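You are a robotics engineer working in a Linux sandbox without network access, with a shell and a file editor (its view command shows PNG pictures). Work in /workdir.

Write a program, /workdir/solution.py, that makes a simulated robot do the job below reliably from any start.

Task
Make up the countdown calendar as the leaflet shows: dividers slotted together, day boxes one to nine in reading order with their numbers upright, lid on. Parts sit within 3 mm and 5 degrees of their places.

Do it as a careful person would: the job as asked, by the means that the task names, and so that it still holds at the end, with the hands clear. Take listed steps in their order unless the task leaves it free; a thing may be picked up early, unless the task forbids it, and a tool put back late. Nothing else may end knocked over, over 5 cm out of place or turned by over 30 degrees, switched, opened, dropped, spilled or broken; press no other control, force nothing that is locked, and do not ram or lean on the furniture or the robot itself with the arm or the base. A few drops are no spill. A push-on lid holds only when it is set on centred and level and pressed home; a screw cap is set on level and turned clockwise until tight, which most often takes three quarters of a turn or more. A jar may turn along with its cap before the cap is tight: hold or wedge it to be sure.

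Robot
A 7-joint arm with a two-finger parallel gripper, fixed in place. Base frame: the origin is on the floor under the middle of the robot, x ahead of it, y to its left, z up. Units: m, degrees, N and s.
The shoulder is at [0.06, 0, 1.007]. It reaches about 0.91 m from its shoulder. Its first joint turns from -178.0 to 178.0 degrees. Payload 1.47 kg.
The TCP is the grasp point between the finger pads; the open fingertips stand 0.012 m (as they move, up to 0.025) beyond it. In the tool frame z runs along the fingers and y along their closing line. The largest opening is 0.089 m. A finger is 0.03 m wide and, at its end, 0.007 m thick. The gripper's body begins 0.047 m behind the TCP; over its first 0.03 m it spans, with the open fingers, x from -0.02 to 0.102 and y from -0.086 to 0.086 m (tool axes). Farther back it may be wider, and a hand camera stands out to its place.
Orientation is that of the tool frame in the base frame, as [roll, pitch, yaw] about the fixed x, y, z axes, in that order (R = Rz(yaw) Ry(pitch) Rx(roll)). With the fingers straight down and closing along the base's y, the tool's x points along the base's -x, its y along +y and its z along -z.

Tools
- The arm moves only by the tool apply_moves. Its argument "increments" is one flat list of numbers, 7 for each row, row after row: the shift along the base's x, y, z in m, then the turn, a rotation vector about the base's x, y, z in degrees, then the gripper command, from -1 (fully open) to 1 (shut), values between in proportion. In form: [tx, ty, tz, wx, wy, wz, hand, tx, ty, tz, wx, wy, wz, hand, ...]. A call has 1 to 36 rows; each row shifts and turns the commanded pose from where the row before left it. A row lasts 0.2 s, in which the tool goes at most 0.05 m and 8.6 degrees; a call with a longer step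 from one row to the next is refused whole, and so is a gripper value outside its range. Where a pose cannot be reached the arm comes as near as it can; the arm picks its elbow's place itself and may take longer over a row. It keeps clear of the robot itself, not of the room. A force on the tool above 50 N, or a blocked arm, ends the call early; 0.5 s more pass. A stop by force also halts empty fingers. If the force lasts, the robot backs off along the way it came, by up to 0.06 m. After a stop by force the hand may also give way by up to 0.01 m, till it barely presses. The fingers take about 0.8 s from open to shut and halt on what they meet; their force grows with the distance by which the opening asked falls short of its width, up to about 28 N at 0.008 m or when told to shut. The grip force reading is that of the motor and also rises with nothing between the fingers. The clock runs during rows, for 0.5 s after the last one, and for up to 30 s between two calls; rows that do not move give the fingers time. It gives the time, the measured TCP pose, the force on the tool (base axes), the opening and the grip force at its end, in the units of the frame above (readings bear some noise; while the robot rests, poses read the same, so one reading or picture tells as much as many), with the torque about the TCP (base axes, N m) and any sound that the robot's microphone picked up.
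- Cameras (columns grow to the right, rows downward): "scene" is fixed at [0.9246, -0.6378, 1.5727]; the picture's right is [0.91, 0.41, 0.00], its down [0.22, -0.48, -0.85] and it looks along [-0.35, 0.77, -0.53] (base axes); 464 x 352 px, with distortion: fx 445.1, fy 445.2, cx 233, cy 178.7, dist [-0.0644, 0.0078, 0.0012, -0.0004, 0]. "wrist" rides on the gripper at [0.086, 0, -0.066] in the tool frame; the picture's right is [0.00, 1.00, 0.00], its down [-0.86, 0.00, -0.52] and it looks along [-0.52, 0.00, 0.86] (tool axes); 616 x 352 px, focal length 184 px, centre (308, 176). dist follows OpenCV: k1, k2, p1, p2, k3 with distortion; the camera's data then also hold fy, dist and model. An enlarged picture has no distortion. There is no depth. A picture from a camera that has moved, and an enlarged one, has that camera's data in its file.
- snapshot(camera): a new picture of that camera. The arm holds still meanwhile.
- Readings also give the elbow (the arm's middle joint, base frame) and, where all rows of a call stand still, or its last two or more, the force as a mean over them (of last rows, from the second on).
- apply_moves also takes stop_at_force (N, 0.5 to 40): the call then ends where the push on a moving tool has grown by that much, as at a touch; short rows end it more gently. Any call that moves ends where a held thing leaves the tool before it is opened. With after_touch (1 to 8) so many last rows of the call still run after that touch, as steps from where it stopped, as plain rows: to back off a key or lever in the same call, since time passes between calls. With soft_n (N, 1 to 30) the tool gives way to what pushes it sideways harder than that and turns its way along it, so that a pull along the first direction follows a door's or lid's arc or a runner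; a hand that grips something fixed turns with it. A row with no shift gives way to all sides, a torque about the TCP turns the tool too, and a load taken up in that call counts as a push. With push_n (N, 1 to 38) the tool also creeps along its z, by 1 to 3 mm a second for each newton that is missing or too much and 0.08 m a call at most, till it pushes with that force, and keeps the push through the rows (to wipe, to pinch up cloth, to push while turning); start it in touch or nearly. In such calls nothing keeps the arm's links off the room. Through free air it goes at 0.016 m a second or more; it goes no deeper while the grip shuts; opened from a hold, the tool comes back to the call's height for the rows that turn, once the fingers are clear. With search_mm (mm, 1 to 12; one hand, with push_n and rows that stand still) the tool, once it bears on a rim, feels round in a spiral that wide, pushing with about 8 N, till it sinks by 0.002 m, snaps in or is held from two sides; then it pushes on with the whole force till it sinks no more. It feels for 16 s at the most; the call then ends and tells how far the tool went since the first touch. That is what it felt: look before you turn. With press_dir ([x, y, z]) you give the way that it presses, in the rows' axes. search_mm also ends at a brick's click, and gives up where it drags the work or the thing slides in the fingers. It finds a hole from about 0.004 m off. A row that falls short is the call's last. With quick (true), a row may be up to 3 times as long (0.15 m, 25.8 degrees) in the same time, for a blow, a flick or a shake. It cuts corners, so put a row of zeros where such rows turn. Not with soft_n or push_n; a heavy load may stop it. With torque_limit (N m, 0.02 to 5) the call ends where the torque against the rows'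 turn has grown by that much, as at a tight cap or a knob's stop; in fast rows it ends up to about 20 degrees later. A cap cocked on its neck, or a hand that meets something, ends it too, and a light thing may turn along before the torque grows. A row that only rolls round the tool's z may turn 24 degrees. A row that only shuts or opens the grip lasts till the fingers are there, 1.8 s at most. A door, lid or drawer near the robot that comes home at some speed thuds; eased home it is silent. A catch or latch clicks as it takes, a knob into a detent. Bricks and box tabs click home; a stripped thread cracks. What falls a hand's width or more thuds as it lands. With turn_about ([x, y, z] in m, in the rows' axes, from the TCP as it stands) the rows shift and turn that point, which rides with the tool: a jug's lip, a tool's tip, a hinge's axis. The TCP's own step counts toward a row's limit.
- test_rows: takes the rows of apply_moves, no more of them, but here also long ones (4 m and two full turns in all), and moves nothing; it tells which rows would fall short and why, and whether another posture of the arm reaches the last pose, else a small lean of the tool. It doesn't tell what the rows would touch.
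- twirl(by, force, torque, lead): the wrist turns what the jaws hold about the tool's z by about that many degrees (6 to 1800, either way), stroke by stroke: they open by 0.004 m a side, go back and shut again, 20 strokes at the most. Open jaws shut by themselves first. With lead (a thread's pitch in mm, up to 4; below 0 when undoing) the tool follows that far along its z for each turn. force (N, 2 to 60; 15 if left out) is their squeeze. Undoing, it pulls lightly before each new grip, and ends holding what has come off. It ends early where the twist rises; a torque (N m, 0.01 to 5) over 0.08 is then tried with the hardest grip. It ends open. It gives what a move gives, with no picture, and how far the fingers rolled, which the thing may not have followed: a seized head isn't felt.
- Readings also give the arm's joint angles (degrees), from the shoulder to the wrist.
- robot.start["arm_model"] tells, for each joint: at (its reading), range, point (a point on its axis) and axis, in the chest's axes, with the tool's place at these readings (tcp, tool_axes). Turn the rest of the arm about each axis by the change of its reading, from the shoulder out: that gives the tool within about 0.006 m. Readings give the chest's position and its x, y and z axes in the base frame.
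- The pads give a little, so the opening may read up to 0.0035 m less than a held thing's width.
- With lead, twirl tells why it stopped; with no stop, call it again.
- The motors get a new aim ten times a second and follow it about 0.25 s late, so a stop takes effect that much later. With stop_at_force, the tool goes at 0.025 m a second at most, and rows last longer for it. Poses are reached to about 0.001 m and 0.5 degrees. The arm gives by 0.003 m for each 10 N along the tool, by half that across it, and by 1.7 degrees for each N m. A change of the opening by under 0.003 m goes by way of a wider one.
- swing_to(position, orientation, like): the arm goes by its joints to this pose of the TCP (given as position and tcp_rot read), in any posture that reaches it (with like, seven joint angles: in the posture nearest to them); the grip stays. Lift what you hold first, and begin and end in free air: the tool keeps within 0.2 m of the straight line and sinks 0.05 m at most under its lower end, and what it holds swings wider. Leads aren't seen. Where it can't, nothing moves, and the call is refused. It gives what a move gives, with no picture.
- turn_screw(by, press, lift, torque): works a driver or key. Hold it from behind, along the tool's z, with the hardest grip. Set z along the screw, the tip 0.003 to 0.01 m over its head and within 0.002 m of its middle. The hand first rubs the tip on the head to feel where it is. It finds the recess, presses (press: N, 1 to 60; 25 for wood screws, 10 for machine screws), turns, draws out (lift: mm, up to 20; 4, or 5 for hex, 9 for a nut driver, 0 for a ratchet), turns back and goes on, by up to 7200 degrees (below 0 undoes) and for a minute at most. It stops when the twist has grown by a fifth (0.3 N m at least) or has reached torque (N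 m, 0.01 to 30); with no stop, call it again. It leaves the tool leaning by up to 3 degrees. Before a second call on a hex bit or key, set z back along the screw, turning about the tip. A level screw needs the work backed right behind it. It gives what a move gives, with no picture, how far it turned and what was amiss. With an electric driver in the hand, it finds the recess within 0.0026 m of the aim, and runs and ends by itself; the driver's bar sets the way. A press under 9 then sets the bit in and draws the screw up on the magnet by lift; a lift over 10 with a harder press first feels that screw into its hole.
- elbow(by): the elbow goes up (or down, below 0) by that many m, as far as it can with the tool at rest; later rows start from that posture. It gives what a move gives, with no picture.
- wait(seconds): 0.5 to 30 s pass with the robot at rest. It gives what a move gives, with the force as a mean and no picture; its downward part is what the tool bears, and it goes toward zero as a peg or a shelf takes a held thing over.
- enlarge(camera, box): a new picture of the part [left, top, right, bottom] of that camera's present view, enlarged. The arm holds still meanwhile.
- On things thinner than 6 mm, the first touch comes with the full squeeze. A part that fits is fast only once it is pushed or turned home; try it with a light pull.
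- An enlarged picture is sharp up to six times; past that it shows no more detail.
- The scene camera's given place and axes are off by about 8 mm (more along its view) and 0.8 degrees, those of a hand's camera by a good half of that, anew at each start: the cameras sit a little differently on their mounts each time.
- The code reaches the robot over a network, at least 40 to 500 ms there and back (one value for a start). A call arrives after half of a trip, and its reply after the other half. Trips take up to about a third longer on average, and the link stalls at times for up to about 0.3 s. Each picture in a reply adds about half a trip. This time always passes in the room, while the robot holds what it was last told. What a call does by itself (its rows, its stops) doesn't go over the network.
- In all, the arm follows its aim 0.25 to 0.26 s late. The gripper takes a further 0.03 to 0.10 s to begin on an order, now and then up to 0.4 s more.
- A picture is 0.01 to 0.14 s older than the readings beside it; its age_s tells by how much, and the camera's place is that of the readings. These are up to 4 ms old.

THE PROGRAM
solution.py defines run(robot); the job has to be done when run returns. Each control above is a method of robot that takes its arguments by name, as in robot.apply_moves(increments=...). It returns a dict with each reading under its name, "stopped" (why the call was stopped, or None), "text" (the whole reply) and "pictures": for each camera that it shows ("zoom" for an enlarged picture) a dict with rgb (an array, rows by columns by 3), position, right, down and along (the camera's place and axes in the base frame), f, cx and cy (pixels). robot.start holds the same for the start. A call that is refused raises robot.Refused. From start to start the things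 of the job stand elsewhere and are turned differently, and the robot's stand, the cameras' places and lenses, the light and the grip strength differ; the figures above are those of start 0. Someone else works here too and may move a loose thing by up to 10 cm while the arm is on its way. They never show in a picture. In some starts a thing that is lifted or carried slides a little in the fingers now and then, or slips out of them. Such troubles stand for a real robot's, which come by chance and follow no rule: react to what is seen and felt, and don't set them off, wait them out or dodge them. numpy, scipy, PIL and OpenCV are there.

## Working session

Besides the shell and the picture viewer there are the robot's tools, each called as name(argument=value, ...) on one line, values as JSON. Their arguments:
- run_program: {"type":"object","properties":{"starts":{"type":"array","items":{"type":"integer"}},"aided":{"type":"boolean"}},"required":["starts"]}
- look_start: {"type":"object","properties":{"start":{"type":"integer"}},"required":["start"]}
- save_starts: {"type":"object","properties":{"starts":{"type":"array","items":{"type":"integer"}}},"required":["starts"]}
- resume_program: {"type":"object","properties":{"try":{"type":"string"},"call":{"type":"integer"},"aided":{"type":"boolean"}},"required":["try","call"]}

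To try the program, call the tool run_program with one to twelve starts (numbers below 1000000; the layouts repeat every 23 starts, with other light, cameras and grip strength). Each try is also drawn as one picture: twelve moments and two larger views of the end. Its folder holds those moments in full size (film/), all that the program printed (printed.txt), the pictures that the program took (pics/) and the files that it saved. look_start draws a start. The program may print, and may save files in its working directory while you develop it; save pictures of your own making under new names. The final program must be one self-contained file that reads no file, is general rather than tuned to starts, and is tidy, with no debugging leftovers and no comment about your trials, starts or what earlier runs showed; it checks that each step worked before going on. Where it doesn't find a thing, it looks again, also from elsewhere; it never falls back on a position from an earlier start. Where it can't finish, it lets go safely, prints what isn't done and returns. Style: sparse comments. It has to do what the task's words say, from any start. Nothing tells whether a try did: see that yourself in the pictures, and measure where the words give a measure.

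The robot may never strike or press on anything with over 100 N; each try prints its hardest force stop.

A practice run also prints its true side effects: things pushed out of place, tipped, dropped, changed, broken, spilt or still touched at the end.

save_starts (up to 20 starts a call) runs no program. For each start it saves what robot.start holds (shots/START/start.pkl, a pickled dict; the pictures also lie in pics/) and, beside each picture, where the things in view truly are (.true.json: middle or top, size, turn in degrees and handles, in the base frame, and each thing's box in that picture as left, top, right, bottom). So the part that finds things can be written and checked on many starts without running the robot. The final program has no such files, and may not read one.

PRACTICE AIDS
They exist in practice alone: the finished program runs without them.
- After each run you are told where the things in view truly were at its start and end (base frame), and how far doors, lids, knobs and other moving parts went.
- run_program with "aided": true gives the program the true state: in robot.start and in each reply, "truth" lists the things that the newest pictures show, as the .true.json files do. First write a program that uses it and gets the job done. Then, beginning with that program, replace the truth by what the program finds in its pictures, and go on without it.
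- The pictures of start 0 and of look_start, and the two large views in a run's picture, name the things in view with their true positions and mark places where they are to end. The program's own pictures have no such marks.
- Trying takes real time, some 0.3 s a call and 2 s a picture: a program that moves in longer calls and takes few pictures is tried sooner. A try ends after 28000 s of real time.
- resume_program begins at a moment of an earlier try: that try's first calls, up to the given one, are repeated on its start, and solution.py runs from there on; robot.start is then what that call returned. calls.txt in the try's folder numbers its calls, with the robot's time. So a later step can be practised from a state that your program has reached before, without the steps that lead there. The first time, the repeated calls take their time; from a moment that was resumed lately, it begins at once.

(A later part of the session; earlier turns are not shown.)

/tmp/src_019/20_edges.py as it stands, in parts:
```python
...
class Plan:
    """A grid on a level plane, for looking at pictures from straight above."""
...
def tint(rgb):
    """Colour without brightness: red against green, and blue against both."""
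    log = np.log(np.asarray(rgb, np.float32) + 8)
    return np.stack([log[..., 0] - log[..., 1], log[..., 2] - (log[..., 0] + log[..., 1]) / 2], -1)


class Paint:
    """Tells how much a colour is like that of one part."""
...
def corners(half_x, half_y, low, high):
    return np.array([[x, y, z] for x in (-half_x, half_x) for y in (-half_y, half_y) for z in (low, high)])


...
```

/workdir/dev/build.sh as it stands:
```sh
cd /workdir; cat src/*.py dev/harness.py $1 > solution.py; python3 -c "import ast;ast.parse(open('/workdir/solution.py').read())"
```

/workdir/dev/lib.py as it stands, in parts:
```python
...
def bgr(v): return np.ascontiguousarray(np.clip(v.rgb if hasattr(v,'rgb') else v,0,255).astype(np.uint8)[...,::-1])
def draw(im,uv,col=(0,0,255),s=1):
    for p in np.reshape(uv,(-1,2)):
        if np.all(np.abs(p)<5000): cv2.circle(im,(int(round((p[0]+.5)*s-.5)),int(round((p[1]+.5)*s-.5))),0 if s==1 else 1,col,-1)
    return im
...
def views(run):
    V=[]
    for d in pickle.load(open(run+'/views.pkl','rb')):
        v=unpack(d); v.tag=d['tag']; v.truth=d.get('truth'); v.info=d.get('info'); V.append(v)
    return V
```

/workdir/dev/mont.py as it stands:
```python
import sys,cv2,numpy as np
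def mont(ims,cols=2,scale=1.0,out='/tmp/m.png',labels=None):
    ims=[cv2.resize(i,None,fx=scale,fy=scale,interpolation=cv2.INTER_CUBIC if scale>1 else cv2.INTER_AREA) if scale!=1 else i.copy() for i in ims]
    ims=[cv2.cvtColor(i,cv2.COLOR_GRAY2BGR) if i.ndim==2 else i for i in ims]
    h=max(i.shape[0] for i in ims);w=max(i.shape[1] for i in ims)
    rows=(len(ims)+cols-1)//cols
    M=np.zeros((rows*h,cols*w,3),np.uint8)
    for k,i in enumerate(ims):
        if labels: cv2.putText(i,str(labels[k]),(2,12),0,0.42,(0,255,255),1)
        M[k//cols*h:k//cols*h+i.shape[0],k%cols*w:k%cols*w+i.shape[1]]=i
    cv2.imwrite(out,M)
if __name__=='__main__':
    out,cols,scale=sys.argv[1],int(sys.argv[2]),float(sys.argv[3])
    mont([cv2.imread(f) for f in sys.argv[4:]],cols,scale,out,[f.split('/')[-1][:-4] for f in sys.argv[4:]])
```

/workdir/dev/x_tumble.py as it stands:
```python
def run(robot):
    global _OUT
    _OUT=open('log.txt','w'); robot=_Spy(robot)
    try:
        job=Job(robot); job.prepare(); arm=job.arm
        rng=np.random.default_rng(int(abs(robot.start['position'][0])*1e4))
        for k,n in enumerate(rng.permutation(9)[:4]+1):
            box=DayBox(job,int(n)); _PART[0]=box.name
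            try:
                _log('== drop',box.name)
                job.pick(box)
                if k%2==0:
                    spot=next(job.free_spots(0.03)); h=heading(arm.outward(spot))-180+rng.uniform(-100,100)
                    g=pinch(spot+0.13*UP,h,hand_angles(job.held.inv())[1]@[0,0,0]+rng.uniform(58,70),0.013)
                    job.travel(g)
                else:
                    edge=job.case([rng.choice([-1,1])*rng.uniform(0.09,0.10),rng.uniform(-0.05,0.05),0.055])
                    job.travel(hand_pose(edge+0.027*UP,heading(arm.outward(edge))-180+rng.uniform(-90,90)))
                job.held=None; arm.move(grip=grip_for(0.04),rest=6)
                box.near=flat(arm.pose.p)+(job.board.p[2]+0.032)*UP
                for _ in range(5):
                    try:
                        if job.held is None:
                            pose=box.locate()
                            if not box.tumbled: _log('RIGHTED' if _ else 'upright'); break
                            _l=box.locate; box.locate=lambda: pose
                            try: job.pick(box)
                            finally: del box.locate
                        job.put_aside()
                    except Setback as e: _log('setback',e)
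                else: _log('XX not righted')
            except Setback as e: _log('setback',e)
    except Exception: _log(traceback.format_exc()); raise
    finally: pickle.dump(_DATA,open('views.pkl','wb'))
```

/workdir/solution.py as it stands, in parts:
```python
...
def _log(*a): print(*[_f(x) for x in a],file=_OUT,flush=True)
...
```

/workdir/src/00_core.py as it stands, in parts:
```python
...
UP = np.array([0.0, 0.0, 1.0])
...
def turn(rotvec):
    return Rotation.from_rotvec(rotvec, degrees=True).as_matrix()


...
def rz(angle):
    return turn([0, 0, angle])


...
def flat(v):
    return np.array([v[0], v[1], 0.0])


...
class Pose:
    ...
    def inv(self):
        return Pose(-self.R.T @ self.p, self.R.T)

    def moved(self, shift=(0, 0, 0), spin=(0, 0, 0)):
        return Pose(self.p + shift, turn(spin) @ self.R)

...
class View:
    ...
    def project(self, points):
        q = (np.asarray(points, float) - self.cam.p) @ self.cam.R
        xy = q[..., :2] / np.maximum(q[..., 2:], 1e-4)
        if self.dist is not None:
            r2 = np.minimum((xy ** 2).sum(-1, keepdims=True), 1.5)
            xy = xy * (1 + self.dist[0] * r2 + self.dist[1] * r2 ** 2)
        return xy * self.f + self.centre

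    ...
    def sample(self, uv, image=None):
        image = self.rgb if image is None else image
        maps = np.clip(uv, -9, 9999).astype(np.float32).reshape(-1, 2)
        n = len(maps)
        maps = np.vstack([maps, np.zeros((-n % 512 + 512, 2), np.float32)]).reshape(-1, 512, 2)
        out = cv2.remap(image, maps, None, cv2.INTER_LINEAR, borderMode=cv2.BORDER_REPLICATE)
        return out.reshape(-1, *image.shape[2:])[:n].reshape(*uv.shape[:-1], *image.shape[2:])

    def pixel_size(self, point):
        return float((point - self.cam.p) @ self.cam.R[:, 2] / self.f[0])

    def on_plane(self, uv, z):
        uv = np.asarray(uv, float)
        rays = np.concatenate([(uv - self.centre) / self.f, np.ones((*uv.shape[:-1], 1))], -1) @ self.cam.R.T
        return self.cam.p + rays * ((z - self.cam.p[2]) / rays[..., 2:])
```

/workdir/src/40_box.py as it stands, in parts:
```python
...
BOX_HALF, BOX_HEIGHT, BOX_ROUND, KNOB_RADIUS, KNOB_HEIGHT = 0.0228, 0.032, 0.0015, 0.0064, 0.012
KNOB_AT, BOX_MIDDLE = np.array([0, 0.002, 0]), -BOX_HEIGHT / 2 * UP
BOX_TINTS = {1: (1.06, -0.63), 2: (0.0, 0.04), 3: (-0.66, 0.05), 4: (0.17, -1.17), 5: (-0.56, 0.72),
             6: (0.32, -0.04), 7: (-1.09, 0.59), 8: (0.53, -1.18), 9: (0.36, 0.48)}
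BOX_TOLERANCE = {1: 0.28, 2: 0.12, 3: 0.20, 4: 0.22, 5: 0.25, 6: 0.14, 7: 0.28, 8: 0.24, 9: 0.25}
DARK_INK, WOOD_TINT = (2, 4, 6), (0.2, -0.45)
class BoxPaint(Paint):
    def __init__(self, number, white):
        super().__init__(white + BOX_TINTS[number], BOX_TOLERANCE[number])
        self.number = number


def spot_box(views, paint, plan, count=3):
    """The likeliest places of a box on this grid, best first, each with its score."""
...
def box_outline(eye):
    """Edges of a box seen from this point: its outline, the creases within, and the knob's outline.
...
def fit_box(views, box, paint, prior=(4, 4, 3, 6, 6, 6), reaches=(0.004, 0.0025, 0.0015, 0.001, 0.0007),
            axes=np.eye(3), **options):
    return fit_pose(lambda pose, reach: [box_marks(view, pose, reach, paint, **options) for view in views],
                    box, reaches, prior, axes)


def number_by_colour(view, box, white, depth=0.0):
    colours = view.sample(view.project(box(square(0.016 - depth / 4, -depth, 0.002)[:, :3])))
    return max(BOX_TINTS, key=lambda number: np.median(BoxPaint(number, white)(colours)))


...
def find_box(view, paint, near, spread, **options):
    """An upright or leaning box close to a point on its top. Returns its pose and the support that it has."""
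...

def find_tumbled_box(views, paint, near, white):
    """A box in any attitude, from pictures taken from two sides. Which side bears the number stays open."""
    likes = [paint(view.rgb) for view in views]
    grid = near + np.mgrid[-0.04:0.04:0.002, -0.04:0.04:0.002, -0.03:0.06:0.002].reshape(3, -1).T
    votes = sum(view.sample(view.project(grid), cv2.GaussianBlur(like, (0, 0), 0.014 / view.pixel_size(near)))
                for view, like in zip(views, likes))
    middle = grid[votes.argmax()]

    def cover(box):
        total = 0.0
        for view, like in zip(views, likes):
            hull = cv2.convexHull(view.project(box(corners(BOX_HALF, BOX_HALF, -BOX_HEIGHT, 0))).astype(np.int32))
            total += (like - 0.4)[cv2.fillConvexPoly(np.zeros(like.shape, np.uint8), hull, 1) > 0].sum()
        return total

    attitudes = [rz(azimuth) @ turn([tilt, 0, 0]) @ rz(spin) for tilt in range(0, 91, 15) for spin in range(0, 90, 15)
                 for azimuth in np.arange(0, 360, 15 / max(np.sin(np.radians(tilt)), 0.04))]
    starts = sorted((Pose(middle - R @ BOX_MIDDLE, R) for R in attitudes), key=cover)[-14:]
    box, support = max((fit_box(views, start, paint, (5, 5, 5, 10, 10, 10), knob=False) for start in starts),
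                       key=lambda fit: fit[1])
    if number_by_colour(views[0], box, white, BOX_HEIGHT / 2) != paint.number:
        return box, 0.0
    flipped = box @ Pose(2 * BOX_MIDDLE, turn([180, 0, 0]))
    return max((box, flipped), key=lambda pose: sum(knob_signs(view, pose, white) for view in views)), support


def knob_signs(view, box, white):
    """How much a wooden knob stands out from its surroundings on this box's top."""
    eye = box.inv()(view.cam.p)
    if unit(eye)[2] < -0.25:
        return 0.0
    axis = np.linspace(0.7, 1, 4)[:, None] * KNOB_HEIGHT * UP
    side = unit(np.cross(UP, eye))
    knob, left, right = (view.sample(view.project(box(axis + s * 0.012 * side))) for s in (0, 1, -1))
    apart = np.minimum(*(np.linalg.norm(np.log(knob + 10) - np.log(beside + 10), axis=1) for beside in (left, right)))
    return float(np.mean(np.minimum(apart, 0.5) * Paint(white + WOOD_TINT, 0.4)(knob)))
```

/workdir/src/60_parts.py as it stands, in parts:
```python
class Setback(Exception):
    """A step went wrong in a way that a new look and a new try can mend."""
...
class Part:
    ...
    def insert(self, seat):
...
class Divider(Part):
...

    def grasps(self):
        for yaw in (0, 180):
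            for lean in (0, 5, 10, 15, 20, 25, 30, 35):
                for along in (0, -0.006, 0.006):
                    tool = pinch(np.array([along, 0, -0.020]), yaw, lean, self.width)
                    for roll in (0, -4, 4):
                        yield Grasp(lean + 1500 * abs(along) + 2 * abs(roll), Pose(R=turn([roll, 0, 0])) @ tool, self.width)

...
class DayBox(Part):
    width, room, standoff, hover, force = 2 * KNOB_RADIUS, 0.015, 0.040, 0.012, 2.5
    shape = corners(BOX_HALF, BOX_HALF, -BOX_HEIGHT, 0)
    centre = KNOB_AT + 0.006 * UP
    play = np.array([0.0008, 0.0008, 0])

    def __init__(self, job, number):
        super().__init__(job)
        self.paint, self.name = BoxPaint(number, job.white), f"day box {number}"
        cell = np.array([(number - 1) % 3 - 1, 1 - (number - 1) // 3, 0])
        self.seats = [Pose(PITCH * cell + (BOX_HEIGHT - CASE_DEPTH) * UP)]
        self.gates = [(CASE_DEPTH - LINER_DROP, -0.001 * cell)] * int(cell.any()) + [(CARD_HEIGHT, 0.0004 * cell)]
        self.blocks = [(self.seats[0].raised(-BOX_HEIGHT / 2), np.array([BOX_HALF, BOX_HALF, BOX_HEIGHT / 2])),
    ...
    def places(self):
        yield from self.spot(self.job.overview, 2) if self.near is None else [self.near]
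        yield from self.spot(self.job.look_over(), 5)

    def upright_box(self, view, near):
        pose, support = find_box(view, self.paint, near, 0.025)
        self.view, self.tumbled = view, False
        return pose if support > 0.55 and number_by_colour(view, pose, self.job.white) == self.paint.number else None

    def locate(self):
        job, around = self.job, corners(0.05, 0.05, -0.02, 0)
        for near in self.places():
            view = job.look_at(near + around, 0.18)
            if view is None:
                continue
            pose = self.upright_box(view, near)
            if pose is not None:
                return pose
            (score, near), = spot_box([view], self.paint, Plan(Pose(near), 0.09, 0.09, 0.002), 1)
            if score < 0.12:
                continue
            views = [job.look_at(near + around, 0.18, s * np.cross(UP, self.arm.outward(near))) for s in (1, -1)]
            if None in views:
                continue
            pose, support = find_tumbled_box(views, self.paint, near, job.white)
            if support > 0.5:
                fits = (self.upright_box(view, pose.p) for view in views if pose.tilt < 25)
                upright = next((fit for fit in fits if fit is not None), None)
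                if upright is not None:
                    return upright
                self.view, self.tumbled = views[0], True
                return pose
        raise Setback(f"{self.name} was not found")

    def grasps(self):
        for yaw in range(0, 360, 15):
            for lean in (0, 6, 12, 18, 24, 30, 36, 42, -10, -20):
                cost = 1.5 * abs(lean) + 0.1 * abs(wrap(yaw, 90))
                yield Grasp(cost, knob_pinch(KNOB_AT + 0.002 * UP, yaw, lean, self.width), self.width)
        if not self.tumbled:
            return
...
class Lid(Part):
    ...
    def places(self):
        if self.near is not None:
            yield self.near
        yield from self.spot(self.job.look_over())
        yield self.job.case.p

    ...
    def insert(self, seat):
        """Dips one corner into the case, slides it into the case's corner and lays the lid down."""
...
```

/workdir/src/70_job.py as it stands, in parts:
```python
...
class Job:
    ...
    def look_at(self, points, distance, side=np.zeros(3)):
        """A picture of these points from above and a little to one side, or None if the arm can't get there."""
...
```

View /tmp/m.png

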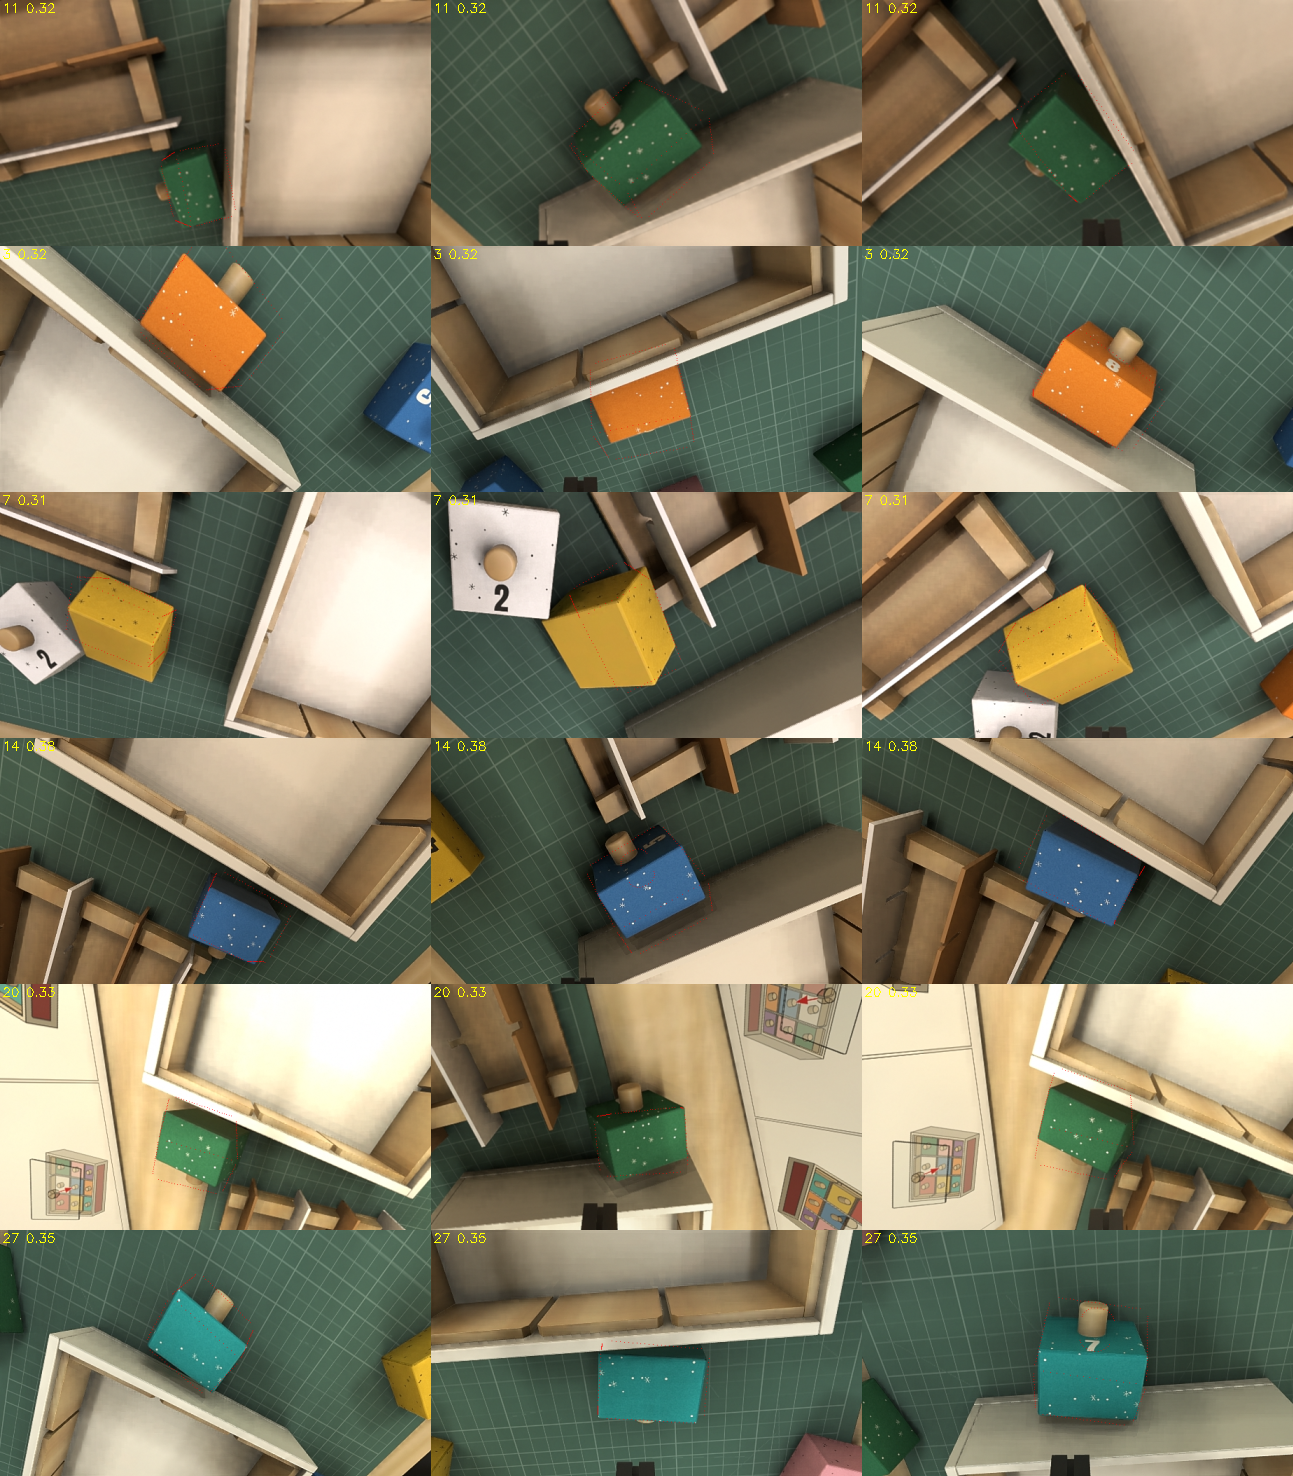

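```bash
cd /workdir && python3 - <<'E'
import re
p='src/40_box.py'; s=open(p).read()
a=s.index('def find_tumbled_box'); b=s.index('def knob_signs')
new='''def climb(score, pose, steps):
    """Shifts and turns a pose about its origin for as long as that raises the score."""
    best = score(pose)
    for size in steps:
        moves = [(size * e[:3], 2500 * size * e[3:]) for e in np.vstack([np.eye(6), -np.eye(6)])]
        for _ in range(4):
            start = best
            for move in moves:
                trial = pose.moved(*move)
                best, pose = max((best, pose), (score(trial), trial), key=lambda f: f[0])
            if best == start:
                break
    return best, pose


def find_tumbled_box(views, paint, near, white):
    """A box in any attitude, from pictures taken from several sides. Which side bears the number stays open."""
    likes = [paint(view.rgb) for view in views]
    grid = near + np.mgrid[-0.04:0.04:0.002, -0.04:0.04:0.002, -0.03:0.06:0.002].reshape(3, -1).T
    votes = sum(view.sample(view.project(grid), cv2.GaussianBlur(like, (0, 0), 0.014 / view.pixel_size(near)))
                for view, like in zip(views, likes))
    middle = grid[votes.argmax()]
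    gains = [cv2.resize(like, None, fx=0.5, fy=0.5, interpolation=cv2.INTER_AREA) - 0.4 for like in likes]
    body = corners(BOX_HALF - 0.0005, BOX_HALF - 0.0005, 0.0005 - BOX_HEIGHT / 2, BOX_HEIGHT / 2 - 0.0005)

    def cover(pose):
        total = 0.0
        for view, gain in zip(views, gains):
            hull = cv2.convexHull((8 * view.project(pose(body)) - 4).astype(np.int32))
            mask = cv2.fillConvexPoly(np.zeros(gain.shape, np.uint8), hull, 1, shift=4)
            total += cv2.mean(gain, mask)[0] * cv2.countNonZero(mask) * view.pixel_size(near) ** 2
        return total

    starts = []
    for tilt in range(0, 91, 30):
        attitudes = [rz(azimuth) @ turn([tilt, 0, 0]) @ rz(spin) for spin in range(0, 90, 15)
                     for azimuth in np.arange(0, 360, 15 / max(np.sin(np.radians(tilt)), 0.04))]
        starts += sorted((Pose(middle, R) for R in attitudes), key=cover)[-6 if tilt else -2:]
    starts = sorted((climb(cover, start, (0.004, 0.002, 0.001)) for start in starts), key=lambda f: f[0])[-6:]
    box, support = max((fit_box(views, start @ Pose(-BOX_MIDDLE), paint, knob=False) for _, start in starts),
                       key=lambda fit: fit[1])
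    if number_by_colour(views[0], box, white, BOX_HEIGHT / 2) != paint.number:
        return box, 0.0
    flipped = box @ Pose(2 * BOX_MIDDLE, turn([180, 0, 0]))
    return max((box, flipped), key=lambda pose: sum(knob_signs(view, pose, white) for view in views)), support


'''
open(p,'w').write(s[:a]+new+s[b:])
E
cat > /tmp/b.py <<'E'
import sys,time; sys.path.insert(0,'dev')
from lib import *
ims=[];lab=[]
for s,k,n in ((11,18,3),(3,15,8),(7,15,4),(14,15,5),(20,15,3),(27,14,7),(3,71,3),(11,68,4),(7,65,8),(27,64,9),(14,64,4),(20,82,1)):
    V=views('runs/021_start%d'%s)
    info=V[k].info; white=info['white']; paint=BoxPaint(n,white)
    ax=V[k].on_plane(V[k].size/2,0.78)
    T=sorted([t for t in V[k].truth if t['name'].endswith('box')],key=lambda t:np.linalg.norm(t['centre']-ax)-0.03*(t['tilt']>20))[:1]
    print(s,[(t['centre'],t['tilt']) for t in T])
    c=np.array(T[0]['centre']); near=flat(c)+(info['board'][0][2]+0.032)*UP
    (score,near),=spot_box([V[k]],paint,Plan(Pose(near),0.09,0.09,0.002),1)
    t0=time.time()
    pose,sup=find_tumbled_box(V[k:k+3],paint,near,white)
    print('  score %.2f'%score,'sup %.2f'%sup,(pose([0,0,-.0098])-c)*1e3,'%.1f t%.1f'%(pose.tilt,time.time()-t0))
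    for v in V[k:k+3]:
        im=bgr(v); o=box_outline(pose.inv()(v.cam.p)); draw(im,v.project(pose(np.vstack(o)[:,:3]))); ims.append(im); lab.append('%d %.2f'%(s,sup))
mont(ims[18:],3,0.7,labels=lab[18:])
E
python3 /tmp/b.py
```

```text
11 [([0.25, 0.477, 0.771], 90)]
  score 0.76 sup 0.35 [-3.14 -1.45 -0.94] 83.1 t2.3
3 [([0.363, 0.375, 0.771], 90)]
  score 0.80 sup 0.65 [-0.31  0.12  0.6 ] 89.7 t2.8
7 [([0.251, 0.492, 0.769], 143)]
  score 0.79 sup 0.69 [-6.33 -4.73 10.32] 37.4 t1.6
14 [([0.367, 0.335, 0.771], 90)]
  score 0.84 sup 0.47 [-4.44  2.36  5.55] 67.2 t1.5
20 [([0.41, 0.613, 0.769], 92)]
  score 0.75 sup 0.55 [ 0.25 -0.32 -0.6 ] 91.2 t2.9
27 [([0.541, -0.045, 0.771], 90)]
  score 0.83 sup 0.65 [-0.27  0.52  0.29] 88.9 t3.2
3 [([0.363, 0.375, 0.771], 90)]
  score 0.47 sup 0.34 [51.56  8.63 11.83] 23.8 t2.6
11 [([0.25, 0.477, 0.771], 90)]
  score 0.64 sup 0.36 [ 8.29 -8.36 55.51] 30.9 t1.7
7 [([0.471, 0.311, 0.803], 90)]
  score 0.93 sup 0.75 [ 0.3   0.46 -0.19] 89.8 t1.6
27 [([0.555, 0.182, 0.771], 90)]
  score 0.85 sup 0.68 [-0.16 -0.14  0.19] 89.8 t1.6
14 [([0.56, 0.18, 0.771], 90)]
  score 0.85 sup 0.75 [-0.06  0.16  0.15] 90.0 t1.5
20 [([0.386, 0.589, 0.803], 64)]
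  score 0.91 sup 0.73 [-0.18 -0.62 -0.48] 63.5 t1.5
```

View /tmp/m.png

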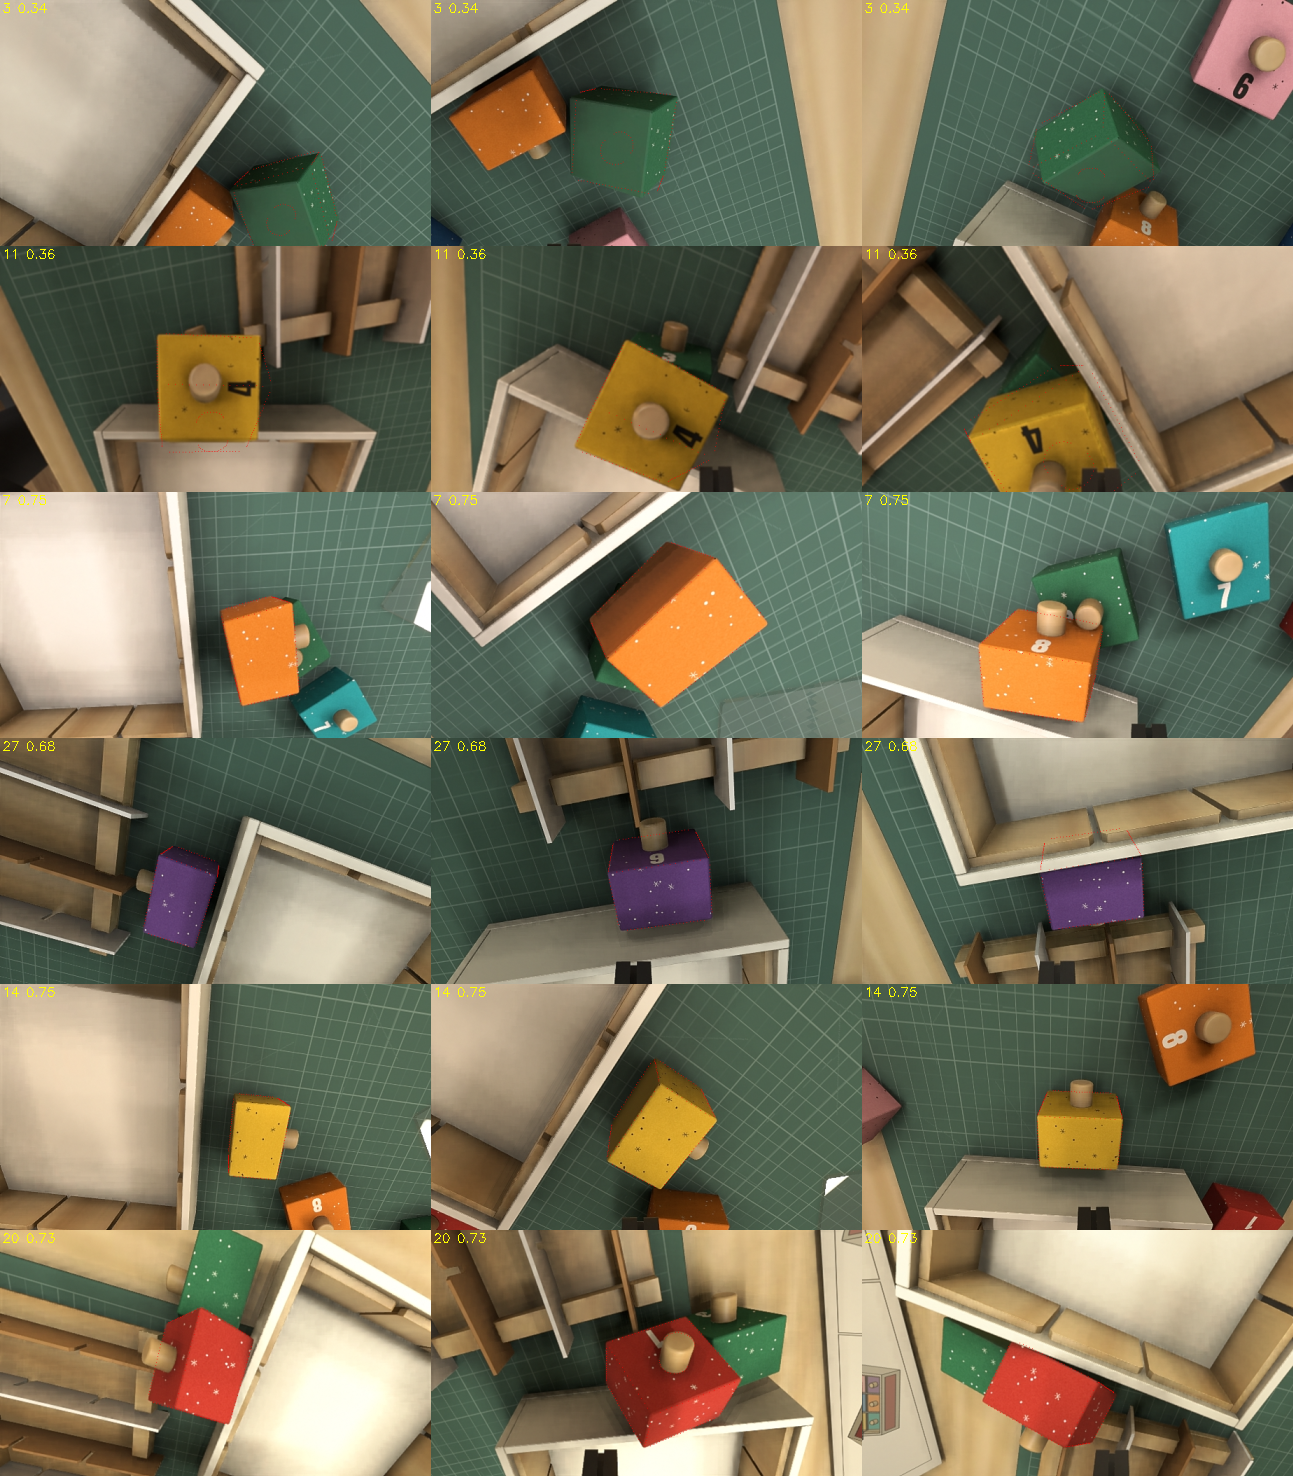

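```bash
cd /workdir && cat > /tmp/c.py <<'E'
import sys,time; sys.path.insert(0,'dev')
from lib import *
def at(V,k,pts,n):
    v=V[k]; w=v.info['white']
    for name,(x,y) in pts.items():
        x=int(x/0.7);y=int(y/0.7); c=np.median(v.rgb[y-4:y+5,x-4:x+5].reshape(-1,3),0); print(name,c,tint(c)-w,BOX_TINTS[n],BoxPaint(n,w)(c[None]))
V=views('runs/021_start3')
at(V,72,dict(bottom=(180,140),side=(228,140),board=(300,60)),3)
at(V,73,dict(bottom=(240,175),side=(200,145),side2=(265,130),board=(300,60)),3)
V=views('runs/021_start7')
at(V,16,dict(bottom=(165,150),side=(228,140),side2=(180,95)),4)
V=views('runs/021_start11')
at(V,19,dict(top=(205,160),side=(215,110),side2=(165,135),board=(100,60)),3)
ims=[bgr(np.dstack([BoxPaint(3,v.info['white'])(v.rgb)*255]*3)) for v in V[18:21]]
V=views('runs/021_start3')
ims+=[bgr(np.dstack([BoxPaint(3,v.info['white'])(v.rgb)*255]*3)) for v in V[71:74]]
V=views('runs/021_start14')
ims+=[bgr(np.dstack([BoxPaint(5,v.info['white'])(v.rgb)*255]*3)) for v in V[15:18]]
mont(ims,3,0.6)
E
python3 /tmp/c.py
```

```text
bottom [59. 94. 67.] [-0.46  0.02] (-0.66, 0.05) [0.51]
side [ 57. 106.  71.] [-0.61  0.03] (-0.66, 0.05) [0.99]
board [ 78. 104.  89.] [-0.31  0.1 ] (-0.66, 0.05) [0.09]
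bottom [57. 91. 65.] [-0.46  0.02] (-0.66, 0.05) [0.51]
side [ 51. 100.  67.] [-0.65  0.05] (-0.66, 0.05) [1.]
side2 [36. 66. 42.] [-0.56 -0.02] (-0.66, 0.05) [0.9]
board [75. 96. 84.] [-0.27  0.11] (-0.66, 0.05) [0.06]
bottom [199. 156.  57.] [ 0.16 -0.92] (0.17, -1.17) [0.38]
side [208. 161.  50.] [ 0.17 -1.07] (0.17, -1.17) [0.96]
side2 [88. 64. 14.] [ 0.21 -1.21] (0.17, -1.17) [0.99]
top [50. 93. 59.] [-0.65  0.05] (-0.66, 0.05) [1.]
side [42. 75. 45.] [-0.6  -0.02] (-0.66, 0.05) [0.97]
side2 [26. 46. 27.] [-0.56 -0.02] (-0.66, 0.05) [0.87]
board [65. 81. 65.] [-0.3   0.08] (-0.66, 0.05) [0.08]
```

View /tmp/m.png

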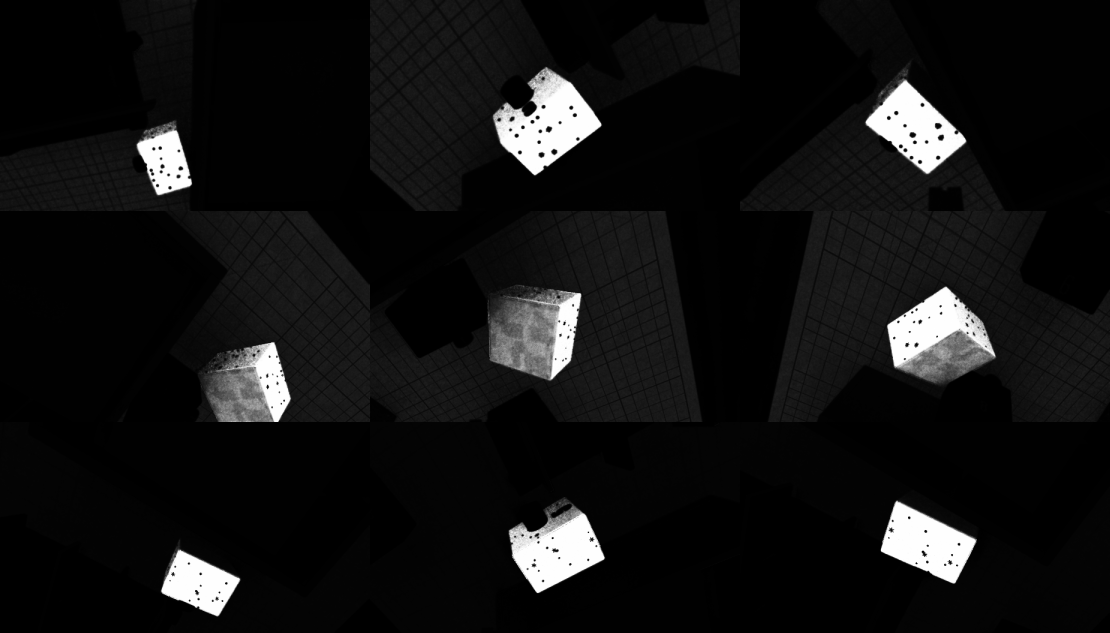

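```bash
cd /workdir && python3 - <<'E'
p='src/40_box.py'; s=open(p).read()
s=s.replace('''    def __init__(self, number, white):
        super().__init__(white + BOX_TINTS[number], BOX_TOLERANCE[number])
''','''    def __init__(self, number, white, saturation=1.0):
        super().__init__(white + saturation * np.array(BOX_TINTS[number]), BOX_TOLERANCE[number])
''')
s=s.replace('''    gains = [cv2.resize(like, None, fx=0.5, fy=0.5, interpolation=cv2.INTER_AREA) - 0.4 for like in likes]
''','''    # Faces in deep shade show no colour, so dark pixels count neither for nor against the box.
    gains = [like - 0.4 * np.clip(view.rgb.max(-1) / 30 - 0.6, 0.15, 1) for view, like in zip(views, likes)]
    gains = [cv2.resize(gain, None, fx=0.5, fy=0.5, interpolation=cv2.INTER_AREA) for gain in gains]
''')
s=s.replace('''    return float(np.mean(np.minimum(apart, 0.5) * Paint(white + WOOD_TINT, 0.4)(knob)))''','''    return float(np.mean(np.minimum(apart, 0.5) * Paint(white + WOOD_TINT, 0.4)(knob))) - 0.1''')
s=s.replace('''    """How much a wooden knob stands out from its surroundings on this box's top."""''','''    """What the picture says for or against a wooden knob on this box's top."""''')
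open(p,'w').write(s)
E
sed -i 's/paint=BoxPaint(n,white)/paint=BoxPaint(n,white,0.91)/' /tmp/b.py
sed -i "s/^    for v in V\[k:k+3\]:/    print('   knob',[[round(knob_signs(v,q,white),2) for v in V[k:k+3]] for q in (pose,pose@Pose(2*BOX_MIDDLE,turn([180,0,0])))])\n    for v in V[k:k+3]:/" /tmp/b.py
python3 /tmp/b.py
```

```text
11 [([0.25, 0.477, 0.771], 90)]
  score 0.78 sup 0.65 [ 0.74 -0.53 -1.08] 90.7 t2.9
   knob [[0.4, 0.4, 0.0], [0.28, 0.0, 0.08]]
3 [([0.363, 0.375, 0.771], 90)]
  score 0.84 sup 0.65 [-0.31  0.12  0.6 ] 89.7 t3.3
   knob [[0.33, 0.0, 0.36], [-0.09, 0.02, 0.0]]
7 [([0.251, 0.492, 0.769], 143)]
  score 0.94 sup 0.70 [-0.4  -0.1   0.49] 142.6 t3.2
   knob [[0.0, 0.0, 0.0], [0.03, -0.09, -0.03]]
14 [([0.367, 0.335, 0.771], 90)]
  score 0.85 sup 0.46 [-1.69  0.95  1.79] 81.3 t2.8
   knob [[0.3, 0.38, 0.0], [0.01, 0.0, -0.05]]
20 [([0.41, 0.613, 0.769], 92)]
  score 0.77 sup 0.57 [ 0.24 -0.31 -0.57] 91.0 t2.9
   knob [[0.0, 0.27, 0.0], [-0.08, 0.0, 0.05]]
27 [([0.541, -0.045, 0.771], 90)]
  score 0.83 sup 0.66 [-0.28  0.5   0.32] 89.0 t2.9
   knob [[0.32, 0.0, 0.35], [-0.05, -0.05, 0.0]]
3 [([0.363, 0.375, 0.771], 90)]
  score 0.64 sup 0.69 [57.    7.92 -1.59] 143.9 t2.2
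   knob [[0.0, 0.0, 0.0], [-0.09, -0.1, -0.09]]
11 [([0.25, 0.477, 0.771], 90)]
  score 0.45 sup 0.36 [ 3.77 -3.87 44.87] 149.1 t2.9
   knob [[0.0, 0.0, 0.0], [0.07, -0.07, -0.07]]
7 [([0.471, 0.311, 0.803], 90)]
  score 0.94 sup 0.77 [ 0.29  0.47 -0.21] 89.9 t3.1
   knob [[0.3, 0.0, 0.27], [-0.07, -0.07, 0.0]]
27 [([0.555, 0.182, 0.771], 90)]
  score 0.85 sup 0.45 [-0.11  3.13  0.56] 79.4 t3.0
   knob [[0.38, 0.38, 0.0], [-0.03, 0.0, -0.04]]
14 [([0.56, 0.18, 0.771], 90)]
  score 0.87 sup 0.81 [-0.05  0.14  0.18] 90.0 t2.9
   knob [[0.33, 0.0, 0.38], [-0.08, -0.07, 0.0]]
20 [([0.386, 0.589, 0.803], 64)]
  score 0.92 sup 0.73 [-0.18 -0.61 -0.48] 63.5 t3.0
   knob [[0.25, 0.4, -0.03], [0.0, 0.0, 0.0]]
```

```bash
cd /workdir && python3 - <<'E'
p='src/60_parts.py'; s=open(p).read()
a=s.index('    def upright_box'); b=s.index('    def grasps(self):\n        for yaw in range(0, 360, 15):')
new='''    def upright_box(self, view, near):
        pose, support = find_box(view, self.paint, near, 0.025)
        self.view, self.tumbled = view, False
        return pose if support > 0.55 and number_by_colour(view, pose, self.job.white) == self.paint.number else None

    def any_box(self, view, near):
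        """A box in any attitude, looked at from three sides that the case doesn't hide."""
        job, paint = self.job, BoxPaint(self.paint.number, self.job.white, 0.91)
        (score, near), = spot_box([view], paint, Plan(Pose(near), 0.09, 0.09, 0.002), 1)
        if score < 0.12:
            return None
        away = max((job.case.R @ rz(a)[:, 0] for a in (0, 90, 180, 270)), key=lambda way: way @ (near - job.case.p))
        views = [job.look_at(near + self.surroundings, 0.18, rz(a) @ away) for a in (-80, 0, 80)]
        views = [view for view in views if view is not None]
        if len(views) < 2:
            return None
        pose, support = find_tumbled_box(views, paint, near, job.white)
        if support < 0.5 or pose.tilt < 25:
            fits = (self.upright_box(view, pose.p if support > 0.5 else near) for view in views)
            upright = next((fit for fit in fits if fit is not None), None)
            if upright is not None or support < 0.5:
                return upright
        self.view, self.tumbled = views[1], True
        return pose

    def locate(self):
        for near in self.places():
            view = self.job.look_at(near + self.surroundings, 0.18)
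            if view is not None:
                pose = self.upright_box(view, near)
                pose = pose if pose and pose.tilt < 5 + 15 * (self.near is None) else self.any_box(view, near) or pose
                if pose:
                    return pose
        raise Setback(f"{self.name} was not found")

'''
s=s[:a]+new+s[b:]
s=s.replace('''    centre = KNOB_AT + 0.006 * UP
''','''    surroundings = corners(0.05, 0.05, -0.02, 0)
    centre = KNOB_AT + 0.006 * UP
''')
open(p,'w').write(s)
E
grep -n "self.view" src/60_parts.py
```

```text
168:        self.view = None
180:        self.view, self.tumbled = view, False
200:        self.view, self.tumbled = views[1], True
234:        both, agreement = fit_box([view, self.view], alone, self.paint, reaches=(0.0015, 0.001, 0.0007), knob=not self.tumbled)
288:            self.view = job.look_at(near + corners(0.11, 0.11, 0, 0), 0.26)
289:            if self.view is None:
291:            score, pose = spot_lid(self.view, Pose(near), 0.04, 0.04, job.white)
292:            pose = self.measure([self.view], pose)
310:        return self.measure([self.arm.look(), self.view], pose)
```

```bash
cd /workdir && python3 - <<'E'
p='src/60_parts.py'; s=open(p).read()
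a=s.index('        pose, support = find_tumbled_box(views, paint, near, job.white)'); b=s.index('    def grasps(self):\n        for yaw in range(0, 360, 15):')
new='''        pose, support = find_tumbled_box(views, paint, near, job.white)
        for view in views:
            upright = self.upright_box(view, pose(BOX_MIDDLE) - BOX_MIDDLE if support > 0.5 else near)
            if upright and fit_box(views, upright, paint, knob=False)[1] > support - 0.1:
                return upright
        self.view, self.tumbled = views[1], True
        return pose if support > 0.5 else None

    def locate(self):
        untouched = self.near is None
        for near in self.places():
            view = self.job.look_at(near + self.surroundings, 0.18)
            pose = view and (untouched and self.upright_box(view, near) or self.any_box(view, near))
            if pose:
                return pose
        raise Setback(f"{self.name} was not found")

'''
s=s[:a]+new+s[b:]
open(p,'w').write(s)
p='dev/x_tumble.py'; s=open(p).read()
s=s.replace("rng.permutation(9)[:4]+1","rng.permutation(9)[:3]+1").replace("if k%2==0:","if k==5:").replace("range(5):","range(4):")
s=s.replace("edge=job.case([rng.choice([-1,1])*rng.uniform(0.09,0.10),rng.uniform(-0.05,0.05),0.055])","edge=job.case(rz(90*k+90*side)@[rng.uniform(0.088,0.10),rng.uniform(-0.05,0.05),0.055])").replace("        for k,n in","        side=rng.integers(4)\n        for k,n in")
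s=s.replace("                    except Setback as e: _log('setback',e)\n","                    except Setback as e:\n                        _log('setback',e)\n                        if 'not found' in str(e): break\n")
open(p,'w').write(s)
E
sh dev/build.sh dev/x_tumble.py && python3 -c "import ast;ast.parse(open('solution.py').read())"
```

```text
(no output)
```

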